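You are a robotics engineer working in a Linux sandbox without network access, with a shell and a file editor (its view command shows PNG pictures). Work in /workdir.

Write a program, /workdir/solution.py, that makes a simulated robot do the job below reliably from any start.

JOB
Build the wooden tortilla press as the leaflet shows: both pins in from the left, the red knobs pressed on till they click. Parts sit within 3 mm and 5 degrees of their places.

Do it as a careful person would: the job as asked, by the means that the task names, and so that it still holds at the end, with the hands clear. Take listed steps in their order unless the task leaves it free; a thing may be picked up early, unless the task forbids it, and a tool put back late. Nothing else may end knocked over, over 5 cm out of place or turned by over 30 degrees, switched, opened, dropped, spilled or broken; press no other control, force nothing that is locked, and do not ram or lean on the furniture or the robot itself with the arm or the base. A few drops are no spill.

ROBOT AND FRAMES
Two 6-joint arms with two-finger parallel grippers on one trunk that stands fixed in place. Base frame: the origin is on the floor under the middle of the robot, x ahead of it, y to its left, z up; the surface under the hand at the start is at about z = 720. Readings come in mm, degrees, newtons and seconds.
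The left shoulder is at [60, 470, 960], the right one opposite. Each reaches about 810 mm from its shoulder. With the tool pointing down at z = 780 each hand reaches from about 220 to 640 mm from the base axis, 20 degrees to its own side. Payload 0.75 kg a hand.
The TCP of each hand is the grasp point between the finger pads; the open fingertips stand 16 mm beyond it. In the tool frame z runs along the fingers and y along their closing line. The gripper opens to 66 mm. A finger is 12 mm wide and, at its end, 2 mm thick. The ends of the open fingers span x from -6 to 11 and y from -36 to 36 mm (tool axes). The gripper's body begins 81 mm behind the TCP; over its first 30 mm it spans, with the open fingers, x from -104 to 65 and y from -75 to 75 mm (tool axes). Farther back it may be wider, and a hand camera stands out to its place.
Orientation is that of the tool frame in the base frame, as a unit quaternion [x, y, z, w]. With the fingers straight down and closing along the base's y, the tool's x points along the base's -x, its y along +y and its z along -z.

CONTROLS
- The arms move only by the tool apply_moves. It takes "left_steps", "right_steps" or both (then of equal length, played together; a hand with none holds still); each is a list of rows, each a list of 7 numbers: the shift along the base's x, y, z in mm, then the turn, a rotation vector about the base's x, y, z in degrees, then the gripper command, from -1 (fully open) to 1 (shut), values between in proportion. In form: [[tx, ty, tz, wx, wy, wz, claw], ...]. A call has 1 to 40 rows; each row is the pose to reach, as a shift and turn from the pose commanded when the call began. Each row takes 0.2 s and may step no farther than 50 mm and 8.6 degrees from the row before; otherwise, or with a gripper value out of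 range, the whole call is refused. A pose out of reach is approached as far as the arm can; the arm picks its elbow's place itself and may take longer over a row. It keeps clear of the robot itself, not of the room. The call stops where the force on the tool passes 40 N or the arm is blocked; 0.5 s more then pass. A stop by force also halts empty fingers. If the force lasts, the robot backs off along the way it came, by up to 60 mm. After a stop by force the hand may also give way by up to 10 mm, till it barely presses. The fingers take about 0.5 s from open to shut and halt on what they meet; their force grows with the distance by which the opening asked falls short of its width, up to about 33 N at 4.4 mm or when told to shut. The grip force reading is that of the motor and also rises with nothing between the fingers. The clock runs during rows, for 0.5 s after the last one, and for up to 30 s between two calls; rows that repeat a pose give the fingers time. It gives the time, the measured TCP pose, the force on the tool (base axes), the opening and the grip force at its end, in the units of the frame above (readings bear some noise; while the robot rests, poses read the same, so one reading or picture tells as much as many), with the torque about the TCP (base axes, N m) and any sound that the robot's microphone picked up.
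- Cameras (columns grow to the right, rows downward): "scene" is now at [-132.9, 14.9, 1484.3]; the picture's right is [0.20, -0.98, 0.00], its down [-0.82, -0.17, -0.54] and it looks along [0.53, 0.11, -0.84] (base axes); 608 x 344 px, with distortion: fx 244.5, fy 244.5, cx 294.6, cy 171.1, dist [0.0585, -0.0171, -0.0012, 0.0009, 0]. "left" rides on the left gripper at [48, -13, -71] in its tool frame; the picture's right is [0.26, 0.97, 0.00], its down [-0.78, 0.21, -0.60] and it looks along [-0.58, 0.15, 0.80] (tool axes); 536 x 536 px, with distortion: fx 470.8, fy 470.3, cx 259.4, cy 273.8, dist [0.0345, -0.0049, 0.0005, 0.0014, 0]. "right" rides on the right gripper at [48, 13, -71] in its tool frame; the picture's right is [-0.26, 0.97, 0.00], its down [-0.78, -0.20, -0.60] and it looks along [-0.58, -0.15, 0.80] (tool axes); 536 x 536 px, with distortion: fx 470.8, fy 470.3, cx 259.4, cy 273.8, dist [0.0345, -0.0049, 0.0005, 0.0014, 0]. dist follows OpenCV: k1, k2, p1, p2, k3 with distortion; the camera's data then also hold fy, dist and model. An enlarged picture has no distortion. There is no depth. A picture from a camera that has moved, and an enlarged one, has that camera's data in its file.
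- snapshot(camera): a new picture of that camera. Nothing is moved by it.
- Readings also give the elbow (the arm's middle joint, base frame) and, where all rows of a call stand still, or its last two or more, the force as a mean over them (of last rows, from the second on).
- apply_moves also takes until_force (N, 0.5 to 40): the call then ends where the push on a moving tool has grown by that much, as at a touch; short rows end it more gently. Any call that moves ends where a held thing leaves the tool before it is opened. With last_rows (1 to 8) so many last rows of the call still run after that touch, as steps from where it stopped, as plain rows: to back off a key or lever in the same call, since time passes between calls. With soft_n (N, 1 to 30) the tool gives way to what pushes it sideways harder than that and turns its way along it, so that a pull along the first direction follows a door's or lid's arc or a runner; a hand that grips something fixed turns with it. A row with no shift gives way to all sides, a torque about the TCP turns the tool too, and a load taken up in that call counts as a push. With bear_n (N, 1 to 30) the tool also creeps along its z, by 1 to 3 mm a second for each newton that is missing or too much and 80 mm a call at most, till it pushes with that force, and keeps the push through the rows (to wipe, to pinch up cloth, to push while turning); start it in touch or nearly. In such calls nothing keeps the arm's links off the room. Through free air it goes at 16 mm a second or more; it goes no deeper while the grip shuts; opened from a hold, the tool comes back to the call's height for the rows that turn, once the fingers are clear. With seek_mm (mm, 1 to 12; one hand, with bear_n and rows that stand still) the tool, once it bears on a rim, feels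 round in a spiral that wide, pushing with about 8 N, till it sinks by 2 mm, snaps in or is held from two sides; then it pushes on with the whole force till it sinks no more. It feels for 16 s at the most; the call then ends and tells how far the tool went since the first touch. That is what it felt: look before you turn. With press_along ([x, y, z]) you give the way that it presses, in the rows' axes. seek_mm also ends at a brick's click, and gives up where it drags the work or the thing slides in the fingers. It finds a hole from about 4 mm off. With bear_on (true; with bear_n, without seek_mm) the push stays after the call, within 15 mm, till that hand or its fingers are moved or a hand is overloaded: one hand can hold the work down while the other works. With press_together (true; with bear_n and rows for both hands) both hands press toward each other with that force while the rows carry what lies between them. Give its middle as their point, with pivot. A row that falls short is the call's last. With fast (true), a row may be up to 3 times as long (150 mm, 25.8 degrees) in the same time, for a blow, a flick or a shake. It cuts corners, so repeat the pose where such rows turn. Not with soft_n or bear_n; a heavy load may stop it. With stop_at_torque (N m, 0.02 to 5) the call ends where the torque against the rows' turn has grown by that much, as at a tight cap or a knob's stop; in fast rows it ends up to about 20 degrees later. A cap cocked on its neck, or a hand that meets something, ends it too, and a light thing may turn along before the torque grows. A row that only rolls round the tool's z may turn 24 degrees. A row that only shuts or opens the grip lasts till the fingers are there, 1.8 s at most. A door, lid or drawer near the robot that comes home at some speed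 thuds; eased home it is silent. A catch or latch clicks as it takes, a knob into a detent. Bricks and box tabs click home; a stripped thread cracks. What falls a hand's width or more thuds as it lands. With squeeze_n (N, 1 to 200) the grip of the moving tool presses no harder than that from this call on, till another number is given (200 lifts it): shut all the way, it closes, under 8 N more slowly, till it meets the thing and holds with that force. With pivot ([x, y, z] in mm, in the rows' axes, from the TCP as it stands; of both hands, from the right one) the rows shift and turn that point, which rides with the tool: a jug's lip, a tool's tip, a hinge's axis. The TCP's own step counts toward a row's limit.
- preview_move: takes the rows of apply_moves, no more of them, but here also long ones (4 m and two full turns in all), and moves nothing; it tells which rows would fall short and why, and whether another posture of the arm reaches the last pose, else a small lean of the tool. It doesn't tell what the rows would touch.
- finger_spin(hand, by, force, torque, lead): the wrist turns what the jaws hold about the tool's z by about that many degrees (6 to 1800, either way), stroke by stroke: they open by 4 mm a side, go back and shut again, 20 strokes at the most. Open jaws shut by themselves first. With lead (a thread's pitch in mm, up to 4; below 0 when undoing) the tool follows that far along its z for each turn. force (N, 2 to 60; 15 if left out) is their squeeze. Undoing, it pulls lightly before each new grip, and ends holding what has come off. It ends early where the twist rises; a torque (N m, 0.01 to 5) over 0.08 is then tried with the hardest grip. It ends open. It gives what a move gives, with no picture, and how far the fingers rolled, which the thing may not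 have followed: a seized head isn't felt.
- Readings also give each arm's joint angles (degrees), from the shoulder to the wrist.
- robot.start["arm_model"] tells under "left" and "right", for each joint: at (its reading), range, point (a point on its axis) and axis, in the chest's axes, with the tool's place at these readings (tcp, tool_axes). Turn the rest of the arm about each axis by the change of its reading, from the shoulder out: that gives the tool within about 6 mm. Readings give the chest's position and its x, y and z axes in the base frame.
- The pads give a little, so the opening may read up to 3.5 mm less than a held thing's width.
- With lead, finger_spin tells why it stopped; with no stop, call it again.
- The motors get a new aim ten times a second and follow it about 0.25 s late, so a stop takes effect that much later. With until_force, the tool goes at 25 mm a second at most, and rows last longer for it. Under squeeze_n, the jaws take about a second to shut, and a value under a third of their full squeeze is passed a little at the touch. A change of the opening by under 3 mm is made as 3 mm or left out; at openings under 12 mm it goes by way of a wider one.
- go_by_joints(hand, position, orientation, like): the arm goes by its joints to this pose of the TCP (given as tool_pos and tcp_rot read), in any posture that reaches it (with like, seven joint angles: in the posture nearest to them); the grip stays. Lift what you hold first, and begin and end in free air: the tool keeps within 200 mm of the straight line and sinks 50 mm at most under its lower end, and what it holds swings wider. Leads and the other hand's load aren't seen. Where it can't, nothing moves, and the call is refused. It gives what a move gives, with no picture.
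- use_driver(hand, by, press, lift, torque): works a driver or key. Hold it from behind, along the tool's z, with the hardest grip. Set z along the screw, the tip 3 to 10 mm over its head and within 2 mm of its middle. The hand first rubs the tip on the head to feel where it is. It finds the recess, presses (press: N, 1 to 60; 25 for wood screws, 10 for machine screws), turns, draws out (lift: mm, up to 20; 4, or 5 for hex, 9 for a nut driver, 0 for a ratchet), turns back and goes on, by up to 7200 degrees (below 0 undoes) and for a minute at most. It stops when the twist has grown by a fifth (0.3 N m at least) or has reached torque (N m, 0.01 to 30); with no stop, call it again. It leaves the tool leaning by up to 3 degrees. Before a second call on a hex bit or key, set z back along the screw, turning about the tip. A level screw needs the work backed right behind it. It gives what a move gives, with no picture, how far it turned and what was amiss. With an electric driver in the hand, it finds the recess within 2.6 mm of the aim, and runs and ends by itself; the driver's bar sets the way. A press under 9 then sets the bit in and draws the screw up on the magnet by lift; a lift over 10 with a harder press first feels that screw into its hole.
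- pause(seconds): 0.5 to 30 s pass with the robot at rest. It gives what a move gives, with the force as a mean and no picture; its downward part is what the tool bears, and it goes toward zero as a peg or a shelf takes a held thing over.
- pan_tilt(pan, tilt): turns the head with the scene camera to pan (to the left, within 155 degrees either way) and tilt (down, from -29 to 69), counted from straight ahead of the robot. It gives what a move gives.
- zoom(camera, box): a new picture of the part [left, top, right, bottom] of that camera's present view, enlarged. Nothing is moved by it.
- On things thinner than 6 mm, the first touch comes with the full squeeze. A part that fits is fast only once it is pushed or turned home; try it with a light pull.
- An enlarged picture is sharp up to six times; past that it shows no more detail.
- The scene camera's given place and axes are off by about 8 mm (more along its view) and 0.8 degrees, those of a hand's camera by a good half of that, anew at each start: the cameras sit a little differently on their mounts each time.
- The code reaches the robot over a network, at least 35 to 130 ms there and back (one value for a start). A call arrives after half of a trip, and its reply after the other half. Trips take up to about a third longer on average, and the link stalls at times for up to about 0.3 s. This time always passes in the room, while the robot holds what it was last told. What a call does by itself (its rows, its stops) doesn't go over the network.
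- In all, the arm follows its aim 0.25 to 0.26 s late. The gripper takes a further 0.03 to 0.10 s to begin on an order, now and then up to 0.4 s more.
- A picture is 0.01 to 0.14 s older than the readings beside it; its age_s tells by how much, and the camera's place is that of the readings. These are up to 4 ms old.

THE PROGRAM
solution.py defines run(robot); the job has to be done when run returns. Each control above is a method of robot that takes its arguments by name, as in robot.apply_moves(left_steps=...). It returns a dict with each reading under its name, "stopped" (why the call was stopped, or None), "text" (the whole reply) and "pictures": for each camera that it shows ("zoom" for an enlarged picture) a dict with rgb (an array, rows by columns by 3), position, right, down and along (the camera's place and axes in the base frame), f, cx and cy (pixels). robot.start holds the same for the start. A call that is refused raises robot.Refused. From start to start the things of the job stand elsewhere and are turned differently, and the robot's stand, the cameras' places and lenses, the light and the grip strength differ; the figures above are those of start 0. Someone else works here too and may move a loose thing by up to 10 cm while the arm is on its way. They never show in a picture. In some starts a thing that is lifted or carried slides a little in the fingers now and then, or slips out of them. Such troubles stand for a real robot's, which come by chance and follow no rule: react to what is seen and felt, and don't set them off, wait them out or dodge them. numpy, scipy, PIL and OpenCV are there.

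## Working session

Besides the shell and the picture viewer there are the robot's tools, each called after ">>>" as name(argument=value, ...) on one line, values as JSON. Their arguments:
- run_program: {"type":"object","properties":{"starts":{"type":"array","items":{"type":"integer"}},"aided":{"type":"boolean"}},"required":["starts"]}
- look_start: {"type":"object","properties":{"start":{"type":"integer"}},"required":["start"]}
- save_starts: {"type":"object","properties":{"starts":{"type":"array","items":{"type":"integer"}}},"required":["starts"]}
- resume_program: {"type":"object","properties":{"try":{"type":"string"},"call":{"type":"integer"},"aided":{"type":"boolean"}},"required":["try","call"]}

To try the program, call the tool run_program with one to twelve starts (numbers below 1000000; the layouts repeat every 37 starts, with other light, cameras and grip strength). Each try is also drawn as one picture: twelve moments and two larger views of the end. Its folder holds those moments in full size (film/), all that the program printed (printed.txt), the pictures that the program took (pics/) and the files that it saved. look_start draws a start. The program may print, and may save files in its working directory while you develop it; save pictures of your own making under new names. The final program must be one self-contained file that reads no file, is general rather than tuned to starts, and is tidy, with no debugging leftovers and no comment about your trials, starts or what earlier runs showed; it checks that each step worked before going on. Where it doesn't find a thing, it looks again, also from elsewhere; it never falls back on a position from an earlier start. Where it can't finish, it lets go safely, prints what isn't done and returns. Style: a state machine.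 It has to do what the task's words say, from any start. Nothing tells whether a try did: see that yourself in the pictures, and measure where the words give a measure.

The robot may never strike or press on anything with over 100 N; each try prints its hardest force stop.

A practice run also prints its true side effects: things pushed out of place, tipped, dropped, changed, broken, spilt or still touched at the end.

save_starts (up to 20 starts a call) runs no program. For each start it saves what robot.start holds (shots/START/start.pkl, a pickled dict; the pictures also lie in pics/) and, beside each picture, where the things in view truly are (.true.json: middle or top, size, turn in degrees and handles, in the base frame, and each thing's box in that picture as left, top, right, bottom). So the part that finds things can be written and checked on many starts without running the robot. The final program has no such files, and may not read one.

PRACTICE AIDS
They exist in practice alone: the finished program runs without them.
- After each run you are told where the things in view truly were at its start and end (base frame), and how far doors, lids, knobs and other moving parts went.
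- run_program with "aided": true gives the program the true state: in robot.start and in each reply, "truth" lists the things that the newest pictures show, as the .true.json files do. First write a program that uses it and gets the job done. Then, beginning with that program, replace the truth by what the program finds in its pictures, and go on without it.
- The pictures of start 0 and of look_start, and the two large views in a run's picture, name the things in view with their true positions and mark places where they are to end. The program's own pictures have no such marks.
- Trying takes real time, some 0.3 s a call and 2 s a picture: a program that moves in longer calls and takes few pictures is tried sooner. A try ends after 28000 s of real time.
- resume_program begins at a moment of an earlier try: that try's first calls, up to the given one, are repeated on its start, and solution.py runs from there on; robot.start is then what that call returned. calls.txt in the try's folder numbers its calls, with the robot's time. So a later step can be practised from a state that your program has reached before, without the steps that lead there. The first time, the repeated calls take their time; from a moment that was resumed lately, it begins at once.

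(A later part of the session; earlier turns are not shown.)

```bash
cd /workdir; cat src/h_job.py | sed -n 1,470p
```

```text
# ------------------------------------------------------------------------------------------------ the leaflet

class Mating(NamedTuple):
    """How a kind of part goes to its seat, in the base's axes."""
    hand: str  # the arm that usually does it
    way: np.ndarray  # the direction in which the part goes home
    nose: np.ndarray  # the point of the part that has to be right
    gates: list  # offsets from the seat, in free air, at which the part is lined up
    stages: list  # distances from the seat, in touch, at which the progress is checked
    stride: float = 6  # the longest push, which also limits the force where the part sticks
    slack: float = 1.5  # how far short of its seat the part may be let go


MATINGS = {"block": Mating("left", -Z, -TENON * Z, [36 * Z, 18 * Z], [8, 0]),
           "post": Mating("left", -Z, -TENON * Z, [36 * Z, 18 * Z], [8, 0]),
           "lid": Mating("right", -Z, LID_HOLE, [12 * X + 97 * Z, 50 * Z], [36, 17, 5, 0]),
           "bar": Mating("left", -Z, 0 * Z, [32 * Z, 13 * Z], [3, 0]),
           "lever": Mating("right", -Z, LEVER_HOLE, [58 * Z, 38 * Z], [18, 5, 0]),
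           "pin": Mating("left", -Y, -PIN_LENGTH * Y, [125 * Y, 103 * Y], [80, 52, 19, 0], 9.5, 6),
           "knob": Mating("right", Y, 0 * Y, [-33 * Y, -15 * Y], [5])}
# These parts lie flat on what is under them, and nothing but their pin fixes them lengthwise.
SLIDING = ("lid", "lever")
# They have hardly any play between their uprights, so they go in on a slant. For each: the angle, the middle of its
# underside between the uprights, and how far it is from its seat when that is level with their tops.
SLANTS = {"lid": (12, LID_HOLE - 10.6 * Z, 26.6), "lever": (18, LEVER_HOLE - 12 * Z, 28.0)}
# How far a seated part may give when it is touched: blocks and posts rock in their mortises.
PLAY = {**dict.fromkeys(("block", "post"), spread((0.15, 0.15, 0.25), (1.0, 0.6, 0.5))),
        **dict.fromkeys(SLIDING, spread((0.4, 0.3, 0.02), (0.02, 0.02, 0.2))),
        "bar": spread(0.12, 0.2), "knob": spread(0.12, 0.25)}
# How far from its place a seated part is looked for when nothing is taken for known.
AFRESH = {**dict.fromkeys(("block", "post"), spread((0.5, 0.7, 0.1), (1.2, 0.6, 1))),
          **dict.fromkeys(("lid", "bar", "lever"), spread((1, 2, 0.1), (0.5, 0.2, 1.3))),
          "pin": spread((0.5, 2, 0.3), 0.4), "knob": spread(0.3, 0.4)}
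SIDEWAYS = spread(Y, X + Z)  # the part of that which the head's camera can judge by itself
# The point of a part that later parts have to meet.
MEETINGS = {"block": BLOCK_HOLE, "post": POST_HOLE, "lid": np.array([-25.0, 0, 38]), "lever": LEVER_HOLE,
            "pin": -PIN_LENGTH * Y}


class Step(NamedTuple):
    """A step of the leaflet: where the part's origin belongs in the base's axes, and the steps whose parts guide it."""
    name: str
    kind: str
    place: tuple
    guides: tuple = ()


STEPS = [RIGHT_BLOCK := Step("right hinge block", "block", (100, -31.5, 0)),
         LEFT_BLOCK := Step("left hinge block", "block", (100, 31.5, 0)),
         RIGHT_POST := Step("right lever post", "post", (-100, -27.5, 0)),
         LEFT_POST := Step("left lever post", "post", (-100, 27.5, 0)),
         LID := Step("lid", "lid", (15.8, 0, 0), (RIGHT_BLOCK, LEFT_BLOCK)),
         HINGE_PIN := Step("hinge pin", "pin", (100, 42.5, 28.2), (LEFT_BLOCK, LID, RIGHT_BLOCK)),
         Step("hinge knob", "knob", (100, -44.7, 28.2), (HINGE_PIN,)),
         BAR := Step("pressure bar", "bar", (-9.3, 0, 45.2), (LID,)),
         LEVER := Step("lever", "lever", (1, 0, 64.2), (RIGHT_POST, LEFT_POST)),
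         LEVER_PIN := Step("lever pin", "pin", (-100, 42.5, 64.5), (LEFT_POST, LEVER, RIGHT_POST)),
         LEVER_KNOB := Step("lever knob", "knob", (-100, -44.7, 64.5), (LEVER_PIN,))]


# ------------------------------------------------------------------------------------------------ the job

DRAWN_EDGE = 255.0  # the base's near edge comes this far toward the robot
# Where, in the board's axes, a missing part is searched for, and how far forward and inward the camera looks.
REGIONS = [(20, 330, 10), (0, -220, 10), (-200, 170, 0), (-200, -170, 0), (-60, 0, 20), (-190, 400, 0), (-190, -400, 0)]
SIGHTS = [(0.45, 0.35), (0.15, 0.7), (0.7, 0.1)]


class State(enum.Enum):
    SURVEY = enum.auto()
    DRAW_BASE = enum.auto()
    NEXT_STEP = enum.auto()
    PICK = enum.auto()
    SET_ASIDE = enum.auto()
    MATE = enum.auto()
    PUSH_HOME = enum.auto()
    RETURN_BASE = enum.auto()
    TRUE_UP = enum.auto()
    LET_GO = enum.auto()
    REPORT = enum.auto()
    DONE = enum.auto()


# How often a state may be entered for one step of the leaflet before it is given up.
USUAL_ATTEMPTS, ATTEMPTS = 8, {State.NEXT_STEP: 24, State.RETURN_BASE: 24, State.TRUE_UP: 16}


class Job:
    """The state machine. Each state is a method that does its work, checks it, and names the next state."""

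    def __init__(self, robot):
        self.rig = Rig(robot)
        self.bench, self.belief = Bench(self.rig), self.rig.belief
        self.base = self.bench.base
        self.state, self.step, self.arm = State.SURVEY, STEPS[0], self.rig.left
        self.placed, self.clicked, self.attempts = {}, set(), collections.Counter()
        self.eyes, self.exits, self.missed, self.slack = [], {}, set(), 0.0

    def run(self):
        # For each state: its work, the state that follows trouble, and the one that follows when it is given up.
        table = {State.SURVEY: (self.survey, State.SURVEY, State.REPORT),
                 State.DRAW_BASE: (self.draw_base, State.DRAW_BASE, State.RETURN_BASE),
                 State.NEXT_STEP: (self.next_step, State.NEXT_STEP, State.LET_GO),
                 State.PICK: (self.pick, State.NEXT_STEP, State.LET_GO),
                 State.SET_ASIDE: (self.set_aside, State.NEXT_STEP, State.LET_GO),
                 State.MATE: (self.mate, State.NEXT_STEP, State.LET_GO),
                 State.PUSH_HOME: (self.push_home, State.NEXT_STEP, State.LET_GO),
                 State.LET_GO: (self.let_go, State.LET_GO, State.RETURN_BASE),
                 State.RETURN_BASE: (self.return_base, State.RETURN_BASE, State.TRUE_UP),
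                 State.TRUE_UP: (self.true_up, State.TRUE_UP, State.REPORT),
                 State.REPORT: (self.report, State.REPORT, State.DONE)}
        while self.state is not State.DONE:
            work, retry, give_up = table[self.state]
            key = (self.state, self.step)
            self.attempts[key] += 1
            if self.attempts[key] > ATTEMPTS.get(self.state, USUAL_ATTEMPTS):
                self.state = give_up
                continue
            try:
                self.state = work()
            except Exception as trouble:
                print(f"{self.state.name.lower()} ({self.step.name}): {trouble}")
                self.state = retry
            self.withdraw()

    # ---------------------------------------------------------------- looking

    def look(self, at, arms=None, width=260):
        """Looks at a spot with the head and the hands. Gives the views and the share of each body's edges found."""
        views = [self.rig.shoot(arm, at, width) for arm in (None, *(self.eyes if arms is None else arms))]
        return views, self.bench.fit(views)

    def loosen_press(self, moved):
        self.belief.loosen(self.base, moved * spread((1, 1, 0.15), (0.1, 0.2, 0.4)))
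        for step, part in self.placed.items():
            if step.kind == "pin":
                self.thread(step, part, 0, 0.4 * moved)
            else:
                self.belief.loosen(part, moved * PLAY[part.kind] * (1 if self.eyes else SIDEWAYS))

    def look_at_base(self, at, moved):
        """Looks at a spot of the press, which may have moved by some millimetres, or more if the views do not fit."""
        self.loosen_press(moved)
        saved = self.belief.save()
        views, shares = self.look(at, width=300)
        for _ in range(2):
            if shares.get(self.base, 1) < 0.85:
                self.loosen_press(1.5)
                shares = self.bench.fit(views)
        if shares.get(self.base, 1) < 0.7:
            self.belief.restore(saved)
            shares = self.bench.find_base(views)
        pinned = {guide for step in self.placed if step.kind == "pin" for guide in step.guides}
        for step, part in self.placed.items():
            if shares.get(part, 1) > 0.6:
                continue
            least = max(self.bench.merit(part, views, shares) + 0.1, 0.35)
            seated = [(self.seat(step), spread(1.2, 1.2), pose(part.middle))]
            if step.kind != "pin" and self.bench.choose(part, views, seated, part.parent, least):
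                continue
            if shares[part] < 0.45:
                self.belief.loosen(part, spread(1.5, 1.5))
            loose = step.kind != "pin" and step not in pinned | self.clicked
            if loose and self.bench.merit(part, views, shares, 1) < -0.1:
                self.find_nearby(part, views)
        return views, shares

    def find_nearby(self, part, views):
        """Looks for a part close to where it was put. If it is not there, its step is to be done again."""
        if not self.bench.choose(part, views, [(part.pose, spread(4, 5), pose(part.middle))], part.parent, 0.35):
            part.known, self.placed = False, {step: other for step, other in self.placed.items() if other is not part}
            raise Trouble(f"the {part.kind} is not where it was put")

    def watch(self, moved):
        """Looks at the part in the working hand and at what lies round it. Tells whether it is still held as it was."""
        arm, part = self.arm, self.arm.held
        self.check_hold(arm)
        before = part.local
        self.belief.loosen(part, (0.4 + moved) * spread((0.5, 0.1, 0.5), (0.15, 0.8, 0.15)), arm.pose)
        views, shares = self.look_at_base(carry(part.pose, MATINGS[part.kind].nose), moved)
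        threaded = part.kind == "pin" and apart(part.pose, self.seat(self.step))[0] < 75
        if shares.get(part, 0) < 0.85 and not threaded and not self.bench.find_in_hand(arm, views, shares):
            raise Trouble(f"the {part.kind} is not to be seen in the hand")
        distance, angle = mismatch(part.kind, before, part.local)
        return distance < 6 and angle < 7

    def check_hold(self, arm):
        if arm.held and abs(arm.gap + 1.5 - arm.grasp.width) > 4.5:
            part, arm.held = arm.held, None
            self.belief.put(part, self.bench.board, part.pose, spread(1, 1))
            part.known = False
            raise Trouble(f"the {part.kind} has slipped from the fingers")

    def search(self, parts, centre, radius, sights):
        """Looks at a region from one side after another, till the parts are found."""
        arm = self.rig.left if centre[1] > self.bench.board.at[1] else self.rig.right
        self.rig.park(self.rig.other(arm))
        for forward_share, inward_share in sights:
            if (T := self.rig.vantage(arm, centre, (forward_share, -inward_share * arm.side, -1), 380)) is None:
                continue
            self.rig.travel(arm, T)
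            views, _ = self.look(centre, [arm], 350)
            self.find(parts, views, centre, radius)
            if all(part.known for part in parts):
                return

    def find(self, parts, views, centre, radius):
        for part in parts:
            part.known = part.known or self.bench.find_in_stock(part, views)
        for part in parts:
            if not part.known and not self.bench.find_in_stock(part, views):
                self.bench.find(part, views, centre, radius)

    def follow_up(self, views, shares, wanted):
        """Searches for loose parts that are not where they were. Tells whether all is as it was."""
        same = True
        for part in self.bench.parts:
            amiss = shares.get(part, 0) < 0.65 if part is wanted else shares.get(part, 1) < 0.25
            if amiss and part.root is self.rig.room and part not in self.placed.values():
                before = part.pose
                found = self.bench.find_again(part, views)
                distance, angle = mismatch(part.kind, before, part.pose) if found else (np.inf, 0)
                same = same and distance < 4 and angle < 5
        return same

    def locate(self):
        """The parts that could serve the present step.

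        A part that has gone missing is searched for where it was, so that no hand runs into it, and all over if the
        step needs it.
        """
        parts = [part for part in self.bench.parts if part.kind == self.step.kind and part not in self.placed.values()]
        mating, seat, board = MATINGS[self.step.kind], self.seat(self.step), self.bench.board.pose
        for part in self.bench.parts:
            lost = not part.known and part in parts
            if lost and mismatch(part.kind, part.pose, seat)[0] < length(mating.gates[0]) + 30:
                views, _ = self.look_at_base(seat[:3, 3], 1)
                depths = range(0, int(length(mating.gates[-1])), 8)
                guesses = [(seat @ pose(-depth * mating.way), spread(3, 3), seat) for depth in depths]
                self.bench.choose(part, views, guesses, self.base, 0.45)
            if part.known:
                self.missed.discard(part)
            elif part in parts or part not in self.missed:
                self.missed.add(part)
                self.search([part], np.r_[part.middle[:2], board[2, 3] + 10], 170, SIGHTS)
        for centre in carry(board, REGIONS):
            if not any(part.known for part in parts):
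                self.search(parts[:1], centre, 170, SIGHTS[:2])
        near = [part for part in parts if part.known and mismatch(part.kind, part.pose, seat)[0] < 30]
        return near or [part for part in parts if part.known]

    # ---------------------------------------------------------------- seats

    def seat(self, step, guides=None):
        """The pose that a step's part should have, given where the parts that guide it truly are."""
        offset, guides = np.zeros(3), [guide for guide in guides or step.guides if guide in self.placed]
        for guide in guides:
            meeting = MEETINGS[guide.kind]
            offset += (carry(self.placed[guide].local, meeting) - meeting - guide.place) / len(guides)
        return self.base.pose @ pose(step.place + offset * (1, step.kind != "pin", 1))

    def misfit(self, step, part):
        """How far a part is short of its seat, how far its nose is beside it, and by how much the part is turned."""
        mating, seat = MATINGS[step.kind], self.seat(step)
        points = np.array([SHAPES[step.kind].middle, mating.nose])
        middle, nose = points - carry(inv(seat) @ part.pose, points)
        return middle @ mating.way, length(np.cross(nose, mating.way)), mismatch(part.kind, part.pose, seat)[1]

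    def sits(self, step, part, tolerance):
        short, aside, angle = self.misfit(step, part)
        if step.kind in ("pin", "knob"):
            return short < tolerance if step.kind == "pin" else step in self.clicked
        return abs(short) < tolerance and aside < tolerance and angle < 4.5

    def thread(self, step, pin, on, doubt):
        """Notes that a pin lies in its holes and has gone further by `on`, which adds to the doubt about its depth."""
        T = self.seat(step) @ pose((self.misfit(step, pin)[0] - on) * Y - 0.5 * Z)
        doubt = np.sqrt(doubt**2 + self.belief.doubt(pin, self.base, pin.at)[1, 1])
        self.belief.put(pin, self.base, T, spread((0.5, doubt, 0.4), 0.4), T @ pose(-42.5 * Y))

    def berth(self):
        """Where the hand needs room to hold the step's part: at its seat, or where a pin meets a leaning upright."""
        if self.step.kind != "pin":
            return self.seat(self.step)
        guide = self.step.guides[0]
        lean = carry(self.placed[guide].local, MEETINGS[guide.kind] + 15 * Z)[1] - guide.place[1]
        return self.seat(self.step) @ pose(max(lean, 0) * Y)

    def gates(self):
        return [self.base.pose[:3, :3] @ gate for gate in MATINGS[self.step.kind].gates]

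    def way(self, kind):
        return self.base.pose[:3, :3] @ MATINGS[kind].way

    # ---------------------------------------------------------------- getting clear

    def withdraw(self, *arms):
        """Takes hands out of tight places by the ways noted for them, opening those that hold nothing."""
        for arm in arms or list(self.exits):
            opening, poses = self.exits.pop(arm, (None, []))
            try:
                self.check_hold(arm)
            except Trouble as trouble:
                print(trouble)
            try:
                if opening and not arm.held and arm.opening < opening - 1:
                    self.rig.grip(arm, opening)
                if poses:
                    self.rig.follow(arm, *poses, step=8)
            except (Trouble, self.rig.robot.Refused) as trouble:
                print(f"drawing back: {trouble}")

    def release(self, stance, part, parent):
        """Lets go of a part and draws back. Unless its place is known for sure, it is looked for there."""
        arm, doubtful = stance.arm, part.parent is stance.arm.tool
        back = standoff(part.kind, inv(part.pose) @ arm.pose)
        if doubtful:
            self.belief.put(part, parent, part.pose, spread(1.0, 1.5), pose(part.middle))
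        arm.held, self.exits[arm] = None, (stance.opening, [arm.pose @ pose(-back * Z)])
        self.withdraw(arm)
        views, shares = self.look_at_base(part.middle, 0.5)
        if doubtful and self.bench.merit(part, views, shares) < 0.35:
            self.find_nearby(part, views)

    def set_fingers(self, body, points, way, ahead=0 * X, keep_off=(), rotations=POKES):
        """Sets shut fingers on a body, ready to push along `way`; `points` gives each arm's point in the body's axes.

        Two hands keep to their own sides of a screen thought between them.
        """
        relative, spot = {}, carry(body.pose, list(points.values())).mean(axis=0)
        for arm, point in points.items():
            screen = [("screen", pose(spot, (90 - 90 * arm.side) * Z))] * (len(points) - 1)
            T = touching(self.rig, arm, body, carry(body.pose, point), way, ahead, [*keep_off, *screen], rotations)
            relative[arm], arm.opening = inv(body.pose) @ T, 0
            self.rig.travel(arm, shifted(T, 45 * Z - 7 * way))
            self.eyes = [*dict.fromkeys([*self.eyes, arm])]
        self.look_at_base(spot, 0.3)
        for arm in points:
            T = body.pose @ relative[arm]
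            self.note_exit(arm, T, way)
            self.rig.follow(arm, shifted(T, -6 * way), step=8)
            self.rig.settle(arm, shifted(T, -5 * way), way=way)
        self.look_at_base(spot, 0.3)
        self.rig.press({arm: (body.pose @ relative[arm], FINGERTIP, way) for arm in points}, 0, 1)

    def note_exit(self, arm, T, way):
        self.exits[arm] = (None, [shifted(T, -6 * way), shifted(T, 45 * Z - 7 * way)])

    def shove(self, moves, way, first, most):
        """Pushes on with the fingers that are set, each by its shift. Gives the shifts that were made."""
        before = {arm: carry(arm.pose, FINGERTIP) for arm in moves}
        self.rig.press({arm: (shifted(arm.pose, by), FINGERTIP, way) for arm, by in moves.items()}, first, most, 0.5)
        for arm in moves:
            self.note_exit(arm, arm.pose, way)
        return {arm: carry(arm.pose, FINGERTIP) - before[arm] for arm in moves}

    # ---------------------------------------------------------------- the states

    def survey(self):
        """Finds the board and the parts, and how the cameras sit on the hands."""
        rig, bench = self.rig, self.bench
        attempt = self.attempts[self.state, self.step] - 1
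        rig.anchor()
        rig.move({arm: arm.swing(arm.q, inverse(arm.side, PARK[arm.name])) for arm in rig.arms})
        rig.turn_head((0, 10, -10)[attempt % 3], 52 - 3 * (attempt // 3))
        if self.look(bench.board.at, [], 650)[1].get(bench.board, 0) < 0.4:
            raise Trouble("the board is not to be seen")
        views = [rig.shoot(None, carry(bench.board.pose, (0, -230, 10)), 330)]
        for arm in rig.arms:
            sight = (0.5 - 0.15 * (attempt % 3), -(0.4 - 0.2 * (attempt % 2)) * arm.side, -1)
            T = rig.vantage(arm, carry(bench.board.pose, (-20, (160 - 10 * attempt) * arm.side, 10)), sight, 360)
            rig.travel(arm, T if T is not None else PARK[arm.name])
        for arm in rig.arms:
            views.append(rig.shoot(arm))
            arm.sighted = arm.sighted or rig.fit_camera_mount(arm, views[-1])
            if not arm.sighted:
                raise Trouble(f"the {arm.name} camera does not show its fingers well")
        saved = self.belief.save()
        found = self.belief.fit(views, bench.things + rig.left.fingers + rig.right.fingers, (1.3, 0.5, 0.2))
        if min(found.get((view, self.base), (0, 0))[1] for view in views[1:]) < 0.8:
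            self.belief.restore(saved)
            raise Trouble("the hands' pictures do not match the board")
        for side, centre in ((-1, (0, -230, 10)), (1, (20, 340, 20))):
            parts = [part for part in bench.parts if SIDES[MATINGS[part.kind].hand] == side]
            for part in parts:
                part.known = part.known or (side < 0 and bench.find_in_stock(part, views))
            if not all(part.known for part in parts):
                self.search(parts, carry(bench.board.pose, centre), 185, SIGHTS)
        return State.DRAW_BASE

    def draw_base(self):
        """Pinches the wall between a near mortise and the base's edge, lifts it over the brackets and draws it near."""
        rig, bench, board = self.rig, self.bench, self.bench.board
        goal = DRAWN_EDGE + 120 - board.at[0]
        if bench.along < goal + 15:
            return State.NEXT_STEP
        options = []
        for arm, lean in itertools.product(rig.arms, (0, 4, 8, 12, 17)):
            wall, rotation = np.array([-113.75, (28 - lean / 6) * arm.side, -9.5]), pointing(-90 * arm.side, lean)
            grasp = shifted(rotation, wall - carry(rotation, FINGERTIP))
            options.append((arm.strain(self.base.pose @ grasp) + lean / 12, arm, wall, grasp))
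        _, arm, wall, grasp = min(options, key=lambda option: option[0])
        rig.park(rig.other(arm))
        self.eyes, arm.opening = [arm], 21.5
        rig.travel(arm, self.base.pose @ shifted(grasp, 45 * Z))
        for height in (45, 16):
            rig.settle(arm, self.base.pose @ shifted(grasp, height * Z), tolerance=1.5)
            self.look_at_base(carry(self.base.pose, wall), 0)
        rig.settle(arm, self.base.pose @ shifted(grasp, 13 * Z), tolerance=0.7, way=Z)
        self.exits[arm] = (21.5, [shifted(arm.pose, 25 * Z)])
        if rig.press({arm: (self.base.pose @ grasp, FINGERTIP, -Z)}, 0, 2) > 3:
            raise Trouble("the finger does not go into the mortise")
        rig.grip(arm, 0)
        if not 8 < arm.gap < 16:
            raise Trouble("the fingers have missed the base")
        level, poses = board.at[2] + BRACKET_HEIGHT + BASE_THICKNESS + wall[2], []
        for along in np.linspace(min(bench.along, -2), goal, 12):
            spot = carry(board.pose @ resting_base(along), wall)
            height = max(spot[2] + np.interp(along, (-112, 0), (1, 5)), level)
            tilt = np.interp(along, (-112, 0), (1.5, 3))
            poses.append(pose(np.r_[spot[:2], height], tilt * Y) @ shifted(grasp, -wall))
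        try:
            start = carry(arm.pose, FINGERTIP)
            lifted = shifted(poses[0], (start - carry(poses[0], FINGERTIP)) * (X + Y) + X)
            if rig.press({arm: (lifted, FINGERTIP, Z)}, 4, 16, 2) > 4:
                spot = start
            else:
                rig.move({arm: arm.line(*poses[1:], step=7)}, {arm: (FINGERTIP, 3 * Z - 2 * X)})
                spot = carry(board.pose @ resting_base(carry(inv(board.pose) @ arm.pose, FINGERTIP)[0] + 116), wall)
            rig.press({arm: (shifted(arm.pose, (spot - carry(arm.pose, FINGERTIP)) * Z), FINGERTIP, -Z)}, -2, 1, 2)
        finally:
            self.exits[arm] = (21.5, [shifted(arm.pose, 14 * Z), shifted(arm.pose, (10, 0, 50))])
            tip = carry(inv(board.pose) @ arm.pose, FINGERTIP)
            T = shifted(board.pose @ resting_base(tip[0] + 116), (tip[1] - wall[1]) * Y)
            self.belief.put(self.base, board, T, spread((3, 3, 1), (0.5, 1, 2)))
        self.withdraw()
        self.look_at_base(self.base.at, 0)
        return State.DRAW_BASE

    def next_step(self):
        """Goes through the leaflet to the first step that is not done. The latest part must suit the one to come."""
        self.eyes = []
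        for step in STEPS:
            self.step = step
            if step not in self.placed:
                self.arm = next((arm for arm in self.rig.arms if arm.held and arm.held.kind == step.kind), None)
                return State.MATE if self.arm else State.PICK
            latest = step == list(self.placed)[-1]
            if not self.sits(step, self.placed[step], 2.8):
                if step.kind == "pin" or (step.kind == "knob" and self.misfit(step, self.placed[step])[1] < 6):
                    return State.PUSH_HOME
                if latest:
                    del self.placed[step]
                    return State.NEXT_STEP
        return State.RETURN_BASE

    def plan(self, parts):
        """The part to take and the stance in which to take it: straight to its seat if that is easy, else by a rest."""
        mating, options = MATINGS[self.step.kind], []
        usual = [arm for arm in self.rig.arms if arm.name == mating.hand and not arm.held]
        for arms in (usual, [arm for arm in self.rig.arms if not arm.held]):
            for part in parts:
                planner = Planner(self.rig, self.bench, part)
                stocked = any(length(part.at - carry(self.bench.board.pose, place)) < 5 for place in STOCK[part.kind])
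                fixed = part.parent is self.base or (stocked and part.kind in ("block", "post", "pin", "knob"))
                picks = planner.stances(arms, part.pose, LIFTS, SKEWS[:1] if fixed else SKEWS, least=0.6)
                places = planner.stances(arms, self.berth(), self.gates())
                options.append((*planner.direct(picks, places, mating.nose, self.way(part.kind)), part))
```

```bash
cd /workdir; cat src/h_job.py | sed -n 471,920p
```

```text
                if arms is not usual:
                    cost, pick, _ = planner.staged(picks.values(), places.values())
                    options.append((cost + 3, pick, part))
            cost, stance, part = min(options, key=lambda option: option[0])
            if cost < 12:
                break
        if cost == np.inf:
            for part in parts:
                part.known = False
            raise Trouble(f"no grasp suits the {self.step.kind}")
        return part, stance

    def pick(self):
        """Takes the step's part and lifts it."""
        rig, parts = self.rig, self.locate()
        if not parts:
            raise Trouble(f"no {self.step.kind} is to be found")
        if parts[0].parent is self.base and self.step.kind != "pin" and self.sits(self.step, parts[0], 2):
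            self.placed[self.step] = parts[0]
            return State.NEXT_STEP
        part, stance = self.plan(parts)
        planned, arm = part.pose, stance.arm
        self.hover(stance, part)
        self.belief.loosen(part, spread((0.7, 0.7, 0.1), (0.1, 0.1, 1)), pose(part.middle))
        views, shares = self.look(part.middle, width=300)
        if not self.follow_up(views, shares, part) or mismatch(part.kind, planned, part.pose)[0] > 8:
            return State.PICK
        self.reach_in(stance, part, inv(planned) @ stance.tool)
        rig.grip(arm, 0)
        if abs(arm.gap + 1.5 - stance.grasp.width) > 4.5:
            raise Trouble(f"the fingers have missed the {part.kind}")
        self.take(part, stance.grasp.pose)
        arm.grasp = stance.grasp
        arm.unsettle(1)
        self.exits[arm] = (stance.opening, [shifted(arm.pose, lift) for lift in LIFTS[::-1]])
        self.withdraw()
        return State.MATE if arm.held else State.NEXT_STEP

    def hover(self, stance, part):
        """Takes an open hand to where it stands off from a part, and the other one out of the way."""
        self.arm, self.eyes, stance.arm.opening = stance.arm, [stance.arm], stance.opening
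        self.rig.park(self.rig.other(self.arm))
        self.rig.travel(self.arm, stance.tool @ pose(-standoff(part.kind, inv(part.pose) @ stance.tool) * Z))

    def reach_in(self, stance, part, grasp):
        """Puts the open fingers round a part, with the tool at this pose in the part's axes."""
        T, back = part.pose @ grasp, pose(-standoff(part.kind, grasp) * Z)
        self.exits[self.arm] = (stance.opening, [T @ back])
        self.rig.settle(self.arm, T @ back, tolerance=1.5, way=T[:3, 2])
        self.rig.follow(self.arm, T @ pose(-3 * Z), step=7)
        self.rig.settle(self.arm, T)

    def take(self, part, grasp):
        """Notes that the working hand holds a part, with the tool at about this pose in the part's axes."""
        arm = self.arm
        deviations = spread((1.8, 0.3, 1.8), (0.7, 2.5, 0.7))
        self.belief.put(part, arm.tool, arm.pose @ inv(grasp), deviations, arm.pose @ pose(8 * Z))
        arm.held = part

    def held_grasp(self):
        return Grasp(inv(self.arm.held.local), self.arm.grasp.width)

    def set_aside(self):
        """Sets the held part down on the table, in a pose from which a better grasp can be had."""
        rig, arm, part = self.rig, self.arm, self.arm.held
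        planner = Planner(rig, self.bench, part)
        places = planner.stances(rig.arms, self.berth(), self.gates()) if part.kind == self.step.kind else {}
        hold = [Stance(0.0, arm, self.held_grasp(), part.pose, arm.pose, 0.0)]
        rest = planner.staged(hold, places.values())[2] or planner.staged(hold, [])[2]
        if rest is None:
            raise Trouble(f"there is no place to set the {part.kind} down")
        rig.park(rig.other(arm))
        self.eyes, spot = [arm], inv(self.bench.board.pose) @ rest.part
        rig.travel(arm, shifted(rest.tool, LIFTS[0]))
        for height in (LIFTS[0], 10 * Z):
            rig.settle(arm, shifted(self.bench.board.pose @ spot, height) @ inv(part.local), tolerance=1.5)
            self.watch(0)
        self.exits[arm] = (rest.opening, [shifted(arm.pose, 30 * Z)])
        rig.press({arm: (shifted(self.bench.board.pose @ spot, -3 * Z) @ inv(part.local), FINGERTIP, -Z)}, 0, 2)
        self.release(rest, part, self.bench.board)
        return State.NEXT_STEP

    def mate(self):
        """Carries the held part to its seat, lines it up, presses it in by stages and lets go."""
        rig, step, arm, part = self.rig, self.step, self.arm, self.arm.held
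        mating, self.eyes = MATINGS[step.kind], [arm]
        rig.park(rig.other(arm))
        self.watch(0)
        stance = Planner(rig, self.bench, part).stance(arm, self.held_grasp(), self.berth(), self.gates(), least=0.2)
        if stance is None:
            return State.SET_ASIDE
        self.take(part, inv(self.berth()) @ stance.tool)

        def goal(offset):
            """The tool's pose, the nose and the way. A pin is steered by the hole that it has to enter next."""
            ahead = step.guides[np.digitize(offset[1], (79, 51))] if step.kind == "pin" else None
            T = self.seat(step, ahead and [ahead]) @ pose(offset) @ inv(part.local)
            return T, carry(part.local, mating.nose), self.way(step.kind)

        if step.kind == "knob":
            self.touch_pin(step.guides[0])
        if step.kind == "pin":
            self.back_upright(step, stance)
        if step.kind in SLIDING:
            self.post_watcher(stance)
        rig.travel(arm, goal(mating.gates[0])[0])
        for gate in mating.gates:
            for _ in range(4):
                T, nose, way = goal(gate)
                rig.settle(arm, T, nose, 2.5 if gate is mating.gates[0] else 1.0, way)
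                self.exits[arm] = (stance.opening, [goal(mating.gates[0])[0]])
                if not self.watch(0):
                    return State.MATE
                if apart(T, goal(gate)[0])[0] < (8 if gate is mating.gates[0] else 2.0):
                    break
        T, nose, way = goal(mating.gates[-1])
        rig.settle(arm, T, nose, 0.6, way)
        rig.heard = ""
        for depth in mating.stages:
            self.exits[arm] = (stance.opening, [goal(gate)[0] for gate in mating.gates[::-1]])
            if step.kind in SLANTS and depth < SLANTS[step.kind][2] < self.misfit(step, part)[0]:
                self.edge_in()
            self.insert(goal, depth)
            if depth and step.kind in SLIDING:
                rig.settle(arm, *goal(depth * Z)[:2], 0.6, way if depth > 25 else self.way("pin"), free=False)
        if step.kind == "knob":
            self.snap_knob(part, lambda: goal(0 * Z))
        if step.kind in SLIDING:
            self.trim(stance)
        if step.kind == "pin":
            self.thread(step, part, 0, 1)
        self.placed[step] = part
        self.release(stance, part, self.placed[step.guides[0]] if step.kind == "knob" else self.base)
        if step in self.clicked:
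            self.ease_pin(step.guides[0])
        return State.NEXT_STEP

    def edge_in(self):
        """Dips one lower edge of the held part between the uprights, leans it on one, and sinks as it rolls level."""
        rig, arm, part = self.rig, self.arm, self.arm.held
        angle, pivot, height = SLANTS[part.kind]

        def goal(aside, up, slant=angle):
            T = pose(pivot + (0, aside * arm.side, height + up), -slant * arm.side * X) @ pose(-pivot)
            return self.seat(self.step) @ T @ inv(part.local), carry(part.local, pivot)

        rig.follow(arm, goal(-3, 10)[0], step=8)
        rig.settle(arm, *goal(-3, 10), free=False)
        if not self.watch(0.3):
            raise Trouble(f"the {part.kind} has shifted in the fingers")
        for aside, up in ((-3, -0.5), (2.5, -0.5), (2, -4.5)):
            rig.settle(arm, *goal(aside, up), 0.8, free=False)
        rig.move({arm: arm.line(goal(1, -10, 0)[0], step=5)}, {arm: ()})

    def insert(self, goal, depth):
        """Presses the held part on to a stage. Where it sticks, it is eased back, lined up again and rubbed round."""
        rig, arm, mating = self.rig, self.arm, MATINGS[self.step.kind]
        for radius in (0, 0, 2, 3.5):
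            if radius:
                _, nose, way = goal(0 * Z)
                rig.move({arm: arm.circling(nose, way, radius)}, {arm: (nose, 4 * way)})
            short = self.misfit(self.step, arm.held)[0]
            for stop in np.linspace(short, depth, 2 + int(max(short - depth, 0) / mating.stride))[1:]:
                if rig.press({arm: goal(-stop * mating.way)}, 1, 4) > 3:
                    break
            if not self.watch(1):
                raise Trouble(f"the {self.step.kind} has shifted in the fingers")
            short = self.misfit(self.step, arm.held)[0]
            if short < depth + (2.5 if depth else mating.slack):
                return
            T, nose, way = goal(-(short + 1.5) * mating.way)
            rig.move({arm: arm.correction(T, nose, 0.6)}, {arm: (nose, 0 * Z)})
        raise Trouble(f"the {self.step.kind} does not go in")

    def trim(self, stance):
        """Lets the part lie, looks whether its hole lines up, and slides it along with a fresh pinch till it does."""
        rig, arm, part = self.rig, self.arm, self.arm.held
        offset, grasp, arm.held = inv(self.seat(self.step)) @ part.pose, inv(part.local), None
        for _ in range(4):
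            flat = self.seat(self.step) @ pose(offset[:3, 3] * (1, 1, 0), turn_of(offset) * Z)
            self.belief.put(part, self.base, flat, spread((2, 1, 0.15), (0.1, 0.1, 0.8)))
            rig.grip(arm, stance.opening)
            self.look_at_base(carry(part.pose, MATINGS[part.kind].nose), 0.5)
            offset = inv(self.seat(self.step)) @ part.pose
            if abs(offset[0, 3]) < 0.8 and abs(part.local[1, 3]) < 1.8:
                return
            rig.settle(arm, shifted(part.pose @ grasp, 1.5 * Z))
            rig.grip(arm, 0)
            aside = (inv(self.base.pose) @ arm.pose @ inv(grasp))[1, 3]
            shift = -self.base.pose[:3, :3] @ (offset[0, 3], aside, 0)
            rig.settle(arm, shifted(arm.pose, shift), tolerance=0.4, free=False)
            offset[:2, 3] = 0
        self.belief.loosen(part, spread((2, 1, 0), (0, 0, 0.8)))

    def post_watcher(self, stance):
        """The working hand hides the lid or lever as it goes in, so the other hand's camera watches from the side."""
        arm, other, part = self.arm, self.rig.other(self.arm), self.arm.held
        pieces = [*hand_pieces(arm.name, stance.opening), (part.kind, part.local)]
        swept = [(kind, shifted(stance.tool, gate) @ T) for gate in (0 * Z, *self.gates()) for kind, T in pieces]
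        spot = carry(self.seat(self.step), 0.6 * MATINGS[part.kind].nose + 12 * Z)
        if other.held:
            return
        other.opening = WIDE_OPEN
        for distance in (270, 330, 400):
            if (T := self.rig.vantage(other, spot, (0.1, -other.side, -0.6), distance, swept)) is not None:
                self.rig.travel(other, T)
                self.eyes = [arm, other]
                return

    def back_upright(self, step, stance):
        """Sets the right fingers against the top of the block or post that a pin enters last, so that it cannot tip."""
        upright = self.placed[step.guides[-1]]
        point = MEETINGS[upright.kind] + (0, SHAPES[upright.kind].skin[:, 1].min(), 10)
        left_hand = [(kind, stance.tool @ T) for kind, T in hand_pieces("left", stance.opening)]
        self.set_fingers(upright, {self.rig.right: point}, -self.way("pin"), keep_off=left_hand)
        self.loosen_press(1)
        self.eyes = [self.arm]

    def touch_pin(self, step):
        """Sets the left fingers on a pin's head and pushes the pin home; they stay there."""
        self.set_fingers(self.placed[step], {self.rig.left: PIN_HEAD * Y}, self.way("pin"))
        self.push_pin(step)

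    def push_pin(self, step):
        """Pushes a pin home with the left fingers, which are on its head."""
        pin, way, arm = self.placed[step], self.way("pin"), self.rig.left
        for _ in range(8):
            short = max(self.misfit(step, pin)[0], 0)
            made = self.shove({arm: min(short + 1.2, 15) * way}, way, 1.5, 5)[arm] @ way
            self.thread(step, pin, min(made, short), 1 + abs(made) / 3)
            self.look_at_base(pin.at, 1.5)
            if self.misfit(step, pin)[0] < 1.3:
                return
        raise Trouble("the pin does not go home")

    def snap_knob(self, knob, goal):
        """Presses knob and pin together, harder and harder, till the knob is heard to take.

        The joints' leads show in the force reading, so they shrink as the force grows.
        """
        rig, left, right = self.rig, self.rig.left, self.rig.right
        pin, backing, way = self.placed[self.step.guides[0]], left.q, self.way("knob")
        for force in (4, 9, 14, 18, 22, 26, 30, 34):
            T, nose, _ = goal()
            done = rig.move({right: right.correction(T, nose, 3), left: [backing]},
                            {right: (nose, force * way, np.interp(force, (10, 26), (1, 0))),
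                             left: (FINGERTIP, -force * way, 0)})
            if "snap" in rig.heard or "click" in rig.heard:
                self.clicked.add(self.step)
                self.belief.put(knob, pin, self.seat(self.step), spread(0.3, 0.4))
                self.placed[self.step], right.held = knob, None
            if self.step in self.clicked or not done:
                break
        rig.move({right: [right.q], left: [left.q]}, {right: (), left: ()})
        self.thread(self.step.guides[0], pin, 0, 1.5)
        if not done and self.step not in self.clicked:
            self.note_exit(left, left.pose, -way)
            self.exits[right] = (None, [shifted(right.pose, -22 * way), shifted(right.pose, 30 * Z - 30 * way)])
            self.loosen_press(4)
            raise Trouble("the push on the knob was stopped")

    def ease_pin(self, step):
        """The push on its knob may have taken a pin to the end of its play. The left fingers push it back halfway."""
        pin, way, arm = self.placed[step], self.way("pin"), self.rig.left
        if (surplus := self.misfit(step, pin)[0] - PIN_PLAY / 2) > 0.5:
            self.thread(step, pin, min(self.shove({arm: surplus * way}, way, 0, 3)[arm] @ way, surplus), 1)

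    def push_home(self):
        """Pushes a pin, or a knob on its pin, the rest of the way with shut fingers."""
        step, part, right = self.step, self.placed[self.step], self.rig.right
        self.rig.park(right)
        self.touch_pin(step if step.kind == "pin" else step.guides[0])
        if step.kind == "knob" and step not in self.clicked:
            self.rig.heard = ""
            self.set_fingers(part, {right: -KNOB_LENGTH * Y}, self.way("knob"))
            T = shifted(right.pose, self.misfit(step, part)[0] * self.way("knob"))
            self.belief.loosen(part, spread((0.3, 3, 0.3), 1))
            self.snap_knob(part, lambda: (T, FINGERTIP, None))
            self.withdraw(right)
            self.look_at_base(part.at, 1)
        return State.NEXT_STEP

    def let_go(self):
        """The job cannot be finished: what the hands hold is set down."""
        self.arm = next((arm for arm in self.rig.arms if arm.held), None)
        if self.arm is None:
            return State.RETURN_BASE
        self.set_aside()
        return State.LET_GO

    def return_base(self):
        """Slides the base home with two fingertips on its near face, and nudges it aside where a bracket is in the way.

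        A nudge leaves more slack for the next decision and a push that stalls less, so that neither goes on for ever.
        """
        rig, bench = self.rig, self.bench
        self.eyes = []
        rig.park(*rig.arms)
        self.look_at_board(0.3)
        if bench.base_is_home:
            return State.TRUE_UP
        if hitch := bench.hitch(self.slack):
            end, aim = hitch
            self.slack, side = max(self.slack + 1, 0), np.sign(bench.base_ends[end, 1] - aim)
            self.nudge(self.base, ((-60, 55)[end], 85 * side, -13), side, lambda: bench.base_ends[end, 1] - aim, 9)
            return State.RETURN_BASE
        # The near edge lies on the table at first. When the base tips on to the board, the fingers have to be set anew.
        edge = bench.base_ends[0, 2]
        low, height = (True, 8) if edge < -3 else (False, 21)
        points = {arm: np.array([-120, 70 * arm.side, height - edge - BASE_THICKNESS]) for arm in rig.arms}
        self.set_fingers(self.base, points, X, (-bench.along - 110 * low) * X)
        self.eyes, touches = [], dict.fromkeys(points, -np.inf)
        for _ in TRACK:
            before, (stop, ends) = bench.along, bench.course()
            self.slide_base(points, touches, height, stop, ends)
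            if low and stop > -130:
                break
            self.look_at_board(0.3)
            stalled = bench.along - before < 0.3 * (stop - before)
            self.slack = min(self.slack, 0) - 1.5 if stalled else 0.0
            slipped = any(abs(carry(inv(self.base.pose) @ arm.pose, FINGERTIP)[1]) > 83 for arm in points)
            if stalled or slipped or bench.base_is_home or bench.hitch(self.slack):
                break
        self.belief.loosen(self.base, spread((1, 1, 2), (0.5, 1, 0.5)))
        return State.RETURN_BASE

    def look_at_board(self, moved):
        """The board is not fixed, and a push on the base may move it."""
        board = self.bench.board
        self.belief.loosen(board, spread((1.3, 1.3, 0), (0, 0, 0.2)))
        self.rig.look([self.rig.shoot(None, board.at, 560)], [board])
        self.look_at_base(self.base.at, moved)

    def slide_base(self, points, touches, height, stop, ends):
        """Pushes the base on to a stage of its course, with the fingertips at a height.

        `touches` keeps how far each fingertip has ever come in the base's axes; one that is short of it has lost touch.
        """
        board, (near, far) = self.bench.board, ends
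        course = pose((stop, (near + far) / 2, 0), (far - near) / 240 / DEGREE * Z) @ pose(-stop * X)
        target = shifted(board.pose @ course @ resting_base(min(stop, -2)), max(stop + 2, 0) * X)
        moves, gaps = {}, {}
        for arm, point in points.items():
            tip = carry(arm.pose, FINGERTIP)
            depth, aside, _ = carry(inv(self.base.pose), tip)
            touches[arm] = max(touches[arm], depth)
            moves[arm], gaps[arm] = carry(target, point) - carry(self.base.pose, point), touches[arm] - depth
            moves[arm][1] += np.clip(aside * arm.side, 56, 74) * arm.side - aside
            moves[arm][2] = board.at[2] + height - tip[2]
        moves = {arm: move + min(gaps[arm] - min(gaps.values()), 6) * X for arm, move in moves.items()}
        lacking = np.mean([moves[arm] - made for arm, made in self.shove(moves, X, 1.5, 7).items()], axis=0)
        self.belief.put(self.base, board, shifted(target, -lacking[0] * X), spread((2.5, 2.5, 2), (0.5, 1.5, 1)))

    def nudge(self, body, point, side, error, most):
        """Pushes a body sideways at a point on its left (1) or right (-1), as long as that lessens an error."""
        arm, way = self.rig.left if side > 0 else self.rig.right, -side * Y
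        self.set_fingers(body, {arm: point}, way)
        errors, made = [np.inf, np.inf], 1.0
        while True:
            if body is self.base:
                self.belief.loosen(body, spread((0.5, 0.5 + made / 2, 1.5), (0.5, 0.7, 0.2 + made / 4)))
            self.look_at_board(0.3 if body is self.base else 2 + made / 2)
            errors.append(side * error())
            if not 0.45 < errors[-1] < errors[-3] - 0.3:
                return
            made = abs(self.shove({arm: min(0.65 * errors[-1], 5) * way}, way, most / 9, most)[arm] @ way)

    def inspect(self):
        """Has a fresh look at the press with the hands clear, fitting each part from its place. Gives the shares."""
        self.eyes = []
        self.rig.park(*self.rig.arms)
        self.look_at_board(0.3)
        for step, part in self.placed.items():
            self.belief.put(part, part.parent, self.base.pose @ pose(step.place), AFRESH[step.kind], pose(part.middle))
        for _ in range(2):
            _, shares = self.look_at_base(self.base.at + 30 * Z, 1.5)
        return shares

    def true_up(self):
        """The parts have play sideways: brings the pins, the lid with the bar, and the lever over the base's middle.

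        A touch may also make things worse, so each further one needs a greater offset to call for it.
        """
        if LEVER_KNOB not in self.clicked:
            return State.REPORT
        self.inspect()

        def offset(step):
            return self.placed[step].local[1, 3] - step.place[1] - PIN_PLAY / 2 * (step.kind == "pin")

        for step, most in ((HINGE_PIN, 2.0), (LEVER_PIN, 2.0), (BAR, 2.0), (LEVER, 1.7)):
            if abs(offset(step)) < most + 0.25 * self.attempts[step] or self.attempts[step] > 4:
                continue
            self.attempts[step] += 1
            side = np.sign(offset(step))
            if step == LEVER:
                self.centre_lever()
            elif step == BAR:
                self.square_lid(side)
            elif side > 0:
                self.nudge(self.placed[step], PIN_HEAD * Y, side, lambda: offset(step), 4)
            else:
                self.nudge(self.placed[STEPS[STEPS.index(step) + 1]], -KNOB_LENGTH * Y, side, lambda: offset(step), 4)
            return State.TRUE_UP
        return State.REPORT

    def square_lid(self, side):
        """The lid is as wide as the base. The flat of a finger pushes it from one side till it meets the base too."""
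        lid, arm, way = self.placed[LID], self.rig.left if side > 0 else self.rig.right, -side * Y
        point = np.array([-70, 85 * side, -8])
        self.set_fingers(lid, {arm: point}, way, rotations=FLATS[side])
        self.shove({arm: (side * carry(lid.local, point)[1] - 85 + 2) * way}, way, 1, 4)

    def centre_lever(self):
        """Closes the fingers lightly on the lever with the hand over the middle of the base, which draws it there."""
        rig, lever, spare = self.rig, self.placed[LEVER], 8
        planner, place = Planner(rig, self.bench, lever), self.base.pose @ pose(LEVER.place)
        holds = [Grasp(shifted(grasp.pose, -nearer * X), grasp.width + spare, grasp.cost + nearer / 15)
                 for grasp in grasps("lever") if abs(grasp.pose[1, 1]) > 0.9 for nearer in (0, 15, 30)]
        stances = (planner.stance(arm, hold, place, LIFTS, least=1.0) for arm in rig.arms for hold in holds)
        stance = min(filter(None, stances), key=lambda stance: stance.price, default=None)
        if stance is None:
            raise Trouble("the fingers cannot get at the lever")
        arm, over = stance.arm, inv(self.base.pose) @ stance.tool
        self.hover(stance, lever)
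        self.look_at_base(lever.middle, 0.5)
        self.reach_in(stance, lever, inv(lever.local) @ over)
        self.look_at_base(lever.middle, 0.5)
        for _ in range(5):
            if abs(carry(inv(self.base.pose) @ arm.pose, FINGERTIP)[1]) > 0.5:
                rig.move({arm: arm.correction(self.base.pose @ over, FINGERTIP, 2)})
        rig.grip(arm, stance.grasp.width - spare - 1)

    def report(self):
        """Takes the hands clear, has a last look, and says what is not done."""
        shares, undone = self.inspect(), []
        for step in STEPS:
            part, place = self.placed.get(step), self.base.pose @ pose(step.place)
            seen = part and shares.get(part, 1) > 0.5
            distance, angle = mismatch(step.kind, part.pose, place) if seen else (np.inf, np.inf)
            if distance > 3 or angle > 5 or (step.kind == "knob" and step not in self.clicked):
                undone.append(step.name)
        if not self.bench.base_is_home:
            undone.append("base back in its brackets")
        print("Not done: " + ", ".join(undone) if undone else "The tortilla press is built.")
        return State.DONE


def run(robot):
    Job(robot).run()
```

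```bash
cd /workdir; grep -n "=====\|TROUBLE" runs/037_start84/dev.txt | tail -30 | cut -c1-150; grep -n "=====\|TROUBLE" runs/037_start85/dev.txt | tail -24 | cut -c1-150
```

```text
255: 306   434 ===== pick hinge pin 1 cpu 86
260: 310   458 ===== pick hinge pin 2 cpu 101
267: 319   483 ===== mate hinge pin 1 cpu 113
316: 367   544 ===== next_step hinge pin 1 cpu 133
318: 367   544 ===== pick hinge knob 1 cpu 133
326: 378   578 ===== mate hinge knob 1 cpu 145
362: 429   645 ===== next_step hinge knob 1 cpu 170
364: 429   645 ===== pick pressure bar 1 cpu 170
372: 441   679 ===== mate pressure bar 1 cpu 182
399: 467   710 ===== next_step pressure bar 1 cpu 190
401: 467   710 ===== pick lever 1 cpu 190
409: 478   741 ===== mate lever 1 cpu 195
444: 526   815   TROUBLE the lever has slipped from the fingers
446: 528   819 ===== next_step lever 1 cpu 219
448: 528   819 ===== pick lever 2 cpu 219
451: 529   819   TROUBLE the bar is not where it was put
452: 529   819 ===== next_step lever 2 cpu 221
454: 529   819 ===== pick pressure bar 2 cpu 221
467: 543   874 ===== mate pressure bar 2 cpu 244
472: 545   874   TROUBLE the bar is not to be seen in the hand
473: 545   874 ===== next_step pressure bar 2 cpu 249
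475: 545   874 ===== mate pressure bar 3 cpu 249
481: 547   874   TROUBLE the bar is not to be seen in the hand
482: 547   874 ===== next_step pressure bar 3 cpu 256
484: 547   874 ===== mate pressure bar 4 cpu 256
490: 549   874   TROUBLE the bar is not to be seen in the hand
491: 549   874 ===== next_step pressure bar 4 cpu 261
493: 549   874 ===== push_home hinge pin 1 cpu 261
509: 572   941 ===== next_step hinge pin 2 cpu 280
511: 572   941 ===== mate pressure bar 5 cpu 280
255: 279   456 ===== mate hinge pin 2 cpu 124
304: 332   530 ===== next_step hinge pin 2 cpu 142
306: 332   530 ===== pick hinge knob 1 cpu 142
314: 341   559 ===== mate hinge knob 1 cpu 152
354: 396   628 ===== next_step hinge knob 1 cpu 173
356: 396   628 ===== pick pressure bar 1 cpu 173
364: 405   665 ===== mate pressure bar 1 cpu 190
391: 430   694 ===== next_step pressure bar 1 cpu 198
393: 430   694 ===== pick lever 1 cpu 198
401: 442   725 ===== mate lever 1 cpu 202
450: 505   822   TROUBLE the base is not to be seen
451: 506   853 ===== next_step lever 1 cpu 261
453: 506   853 ===== pick lever 2 cpu 261
454: 506   853 ===== next_step lever 2 cpu 261
456: 506   853 ===== pick lever pin 1 cpu 261
464: 519   892 ===== mate lever pin 1 cpu 277
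477: 521   892   TROUBLE the base is not to be seen
478: 521   892 ===== next_step lever pin 1 cpu 290
480: 521   892 ===== next_step lever 3 cpu 290
482: 521   892 ===== pick lever 3 cpu 290
487: 525   920 ===== pick lever 4 cpu 306
499: 527   920   TROUBLE the base is not to be seen
500: 527   920 ===== next_step lever 4 cpu 320
502: 527   920 ===== pick lever 5 cpu 320
```

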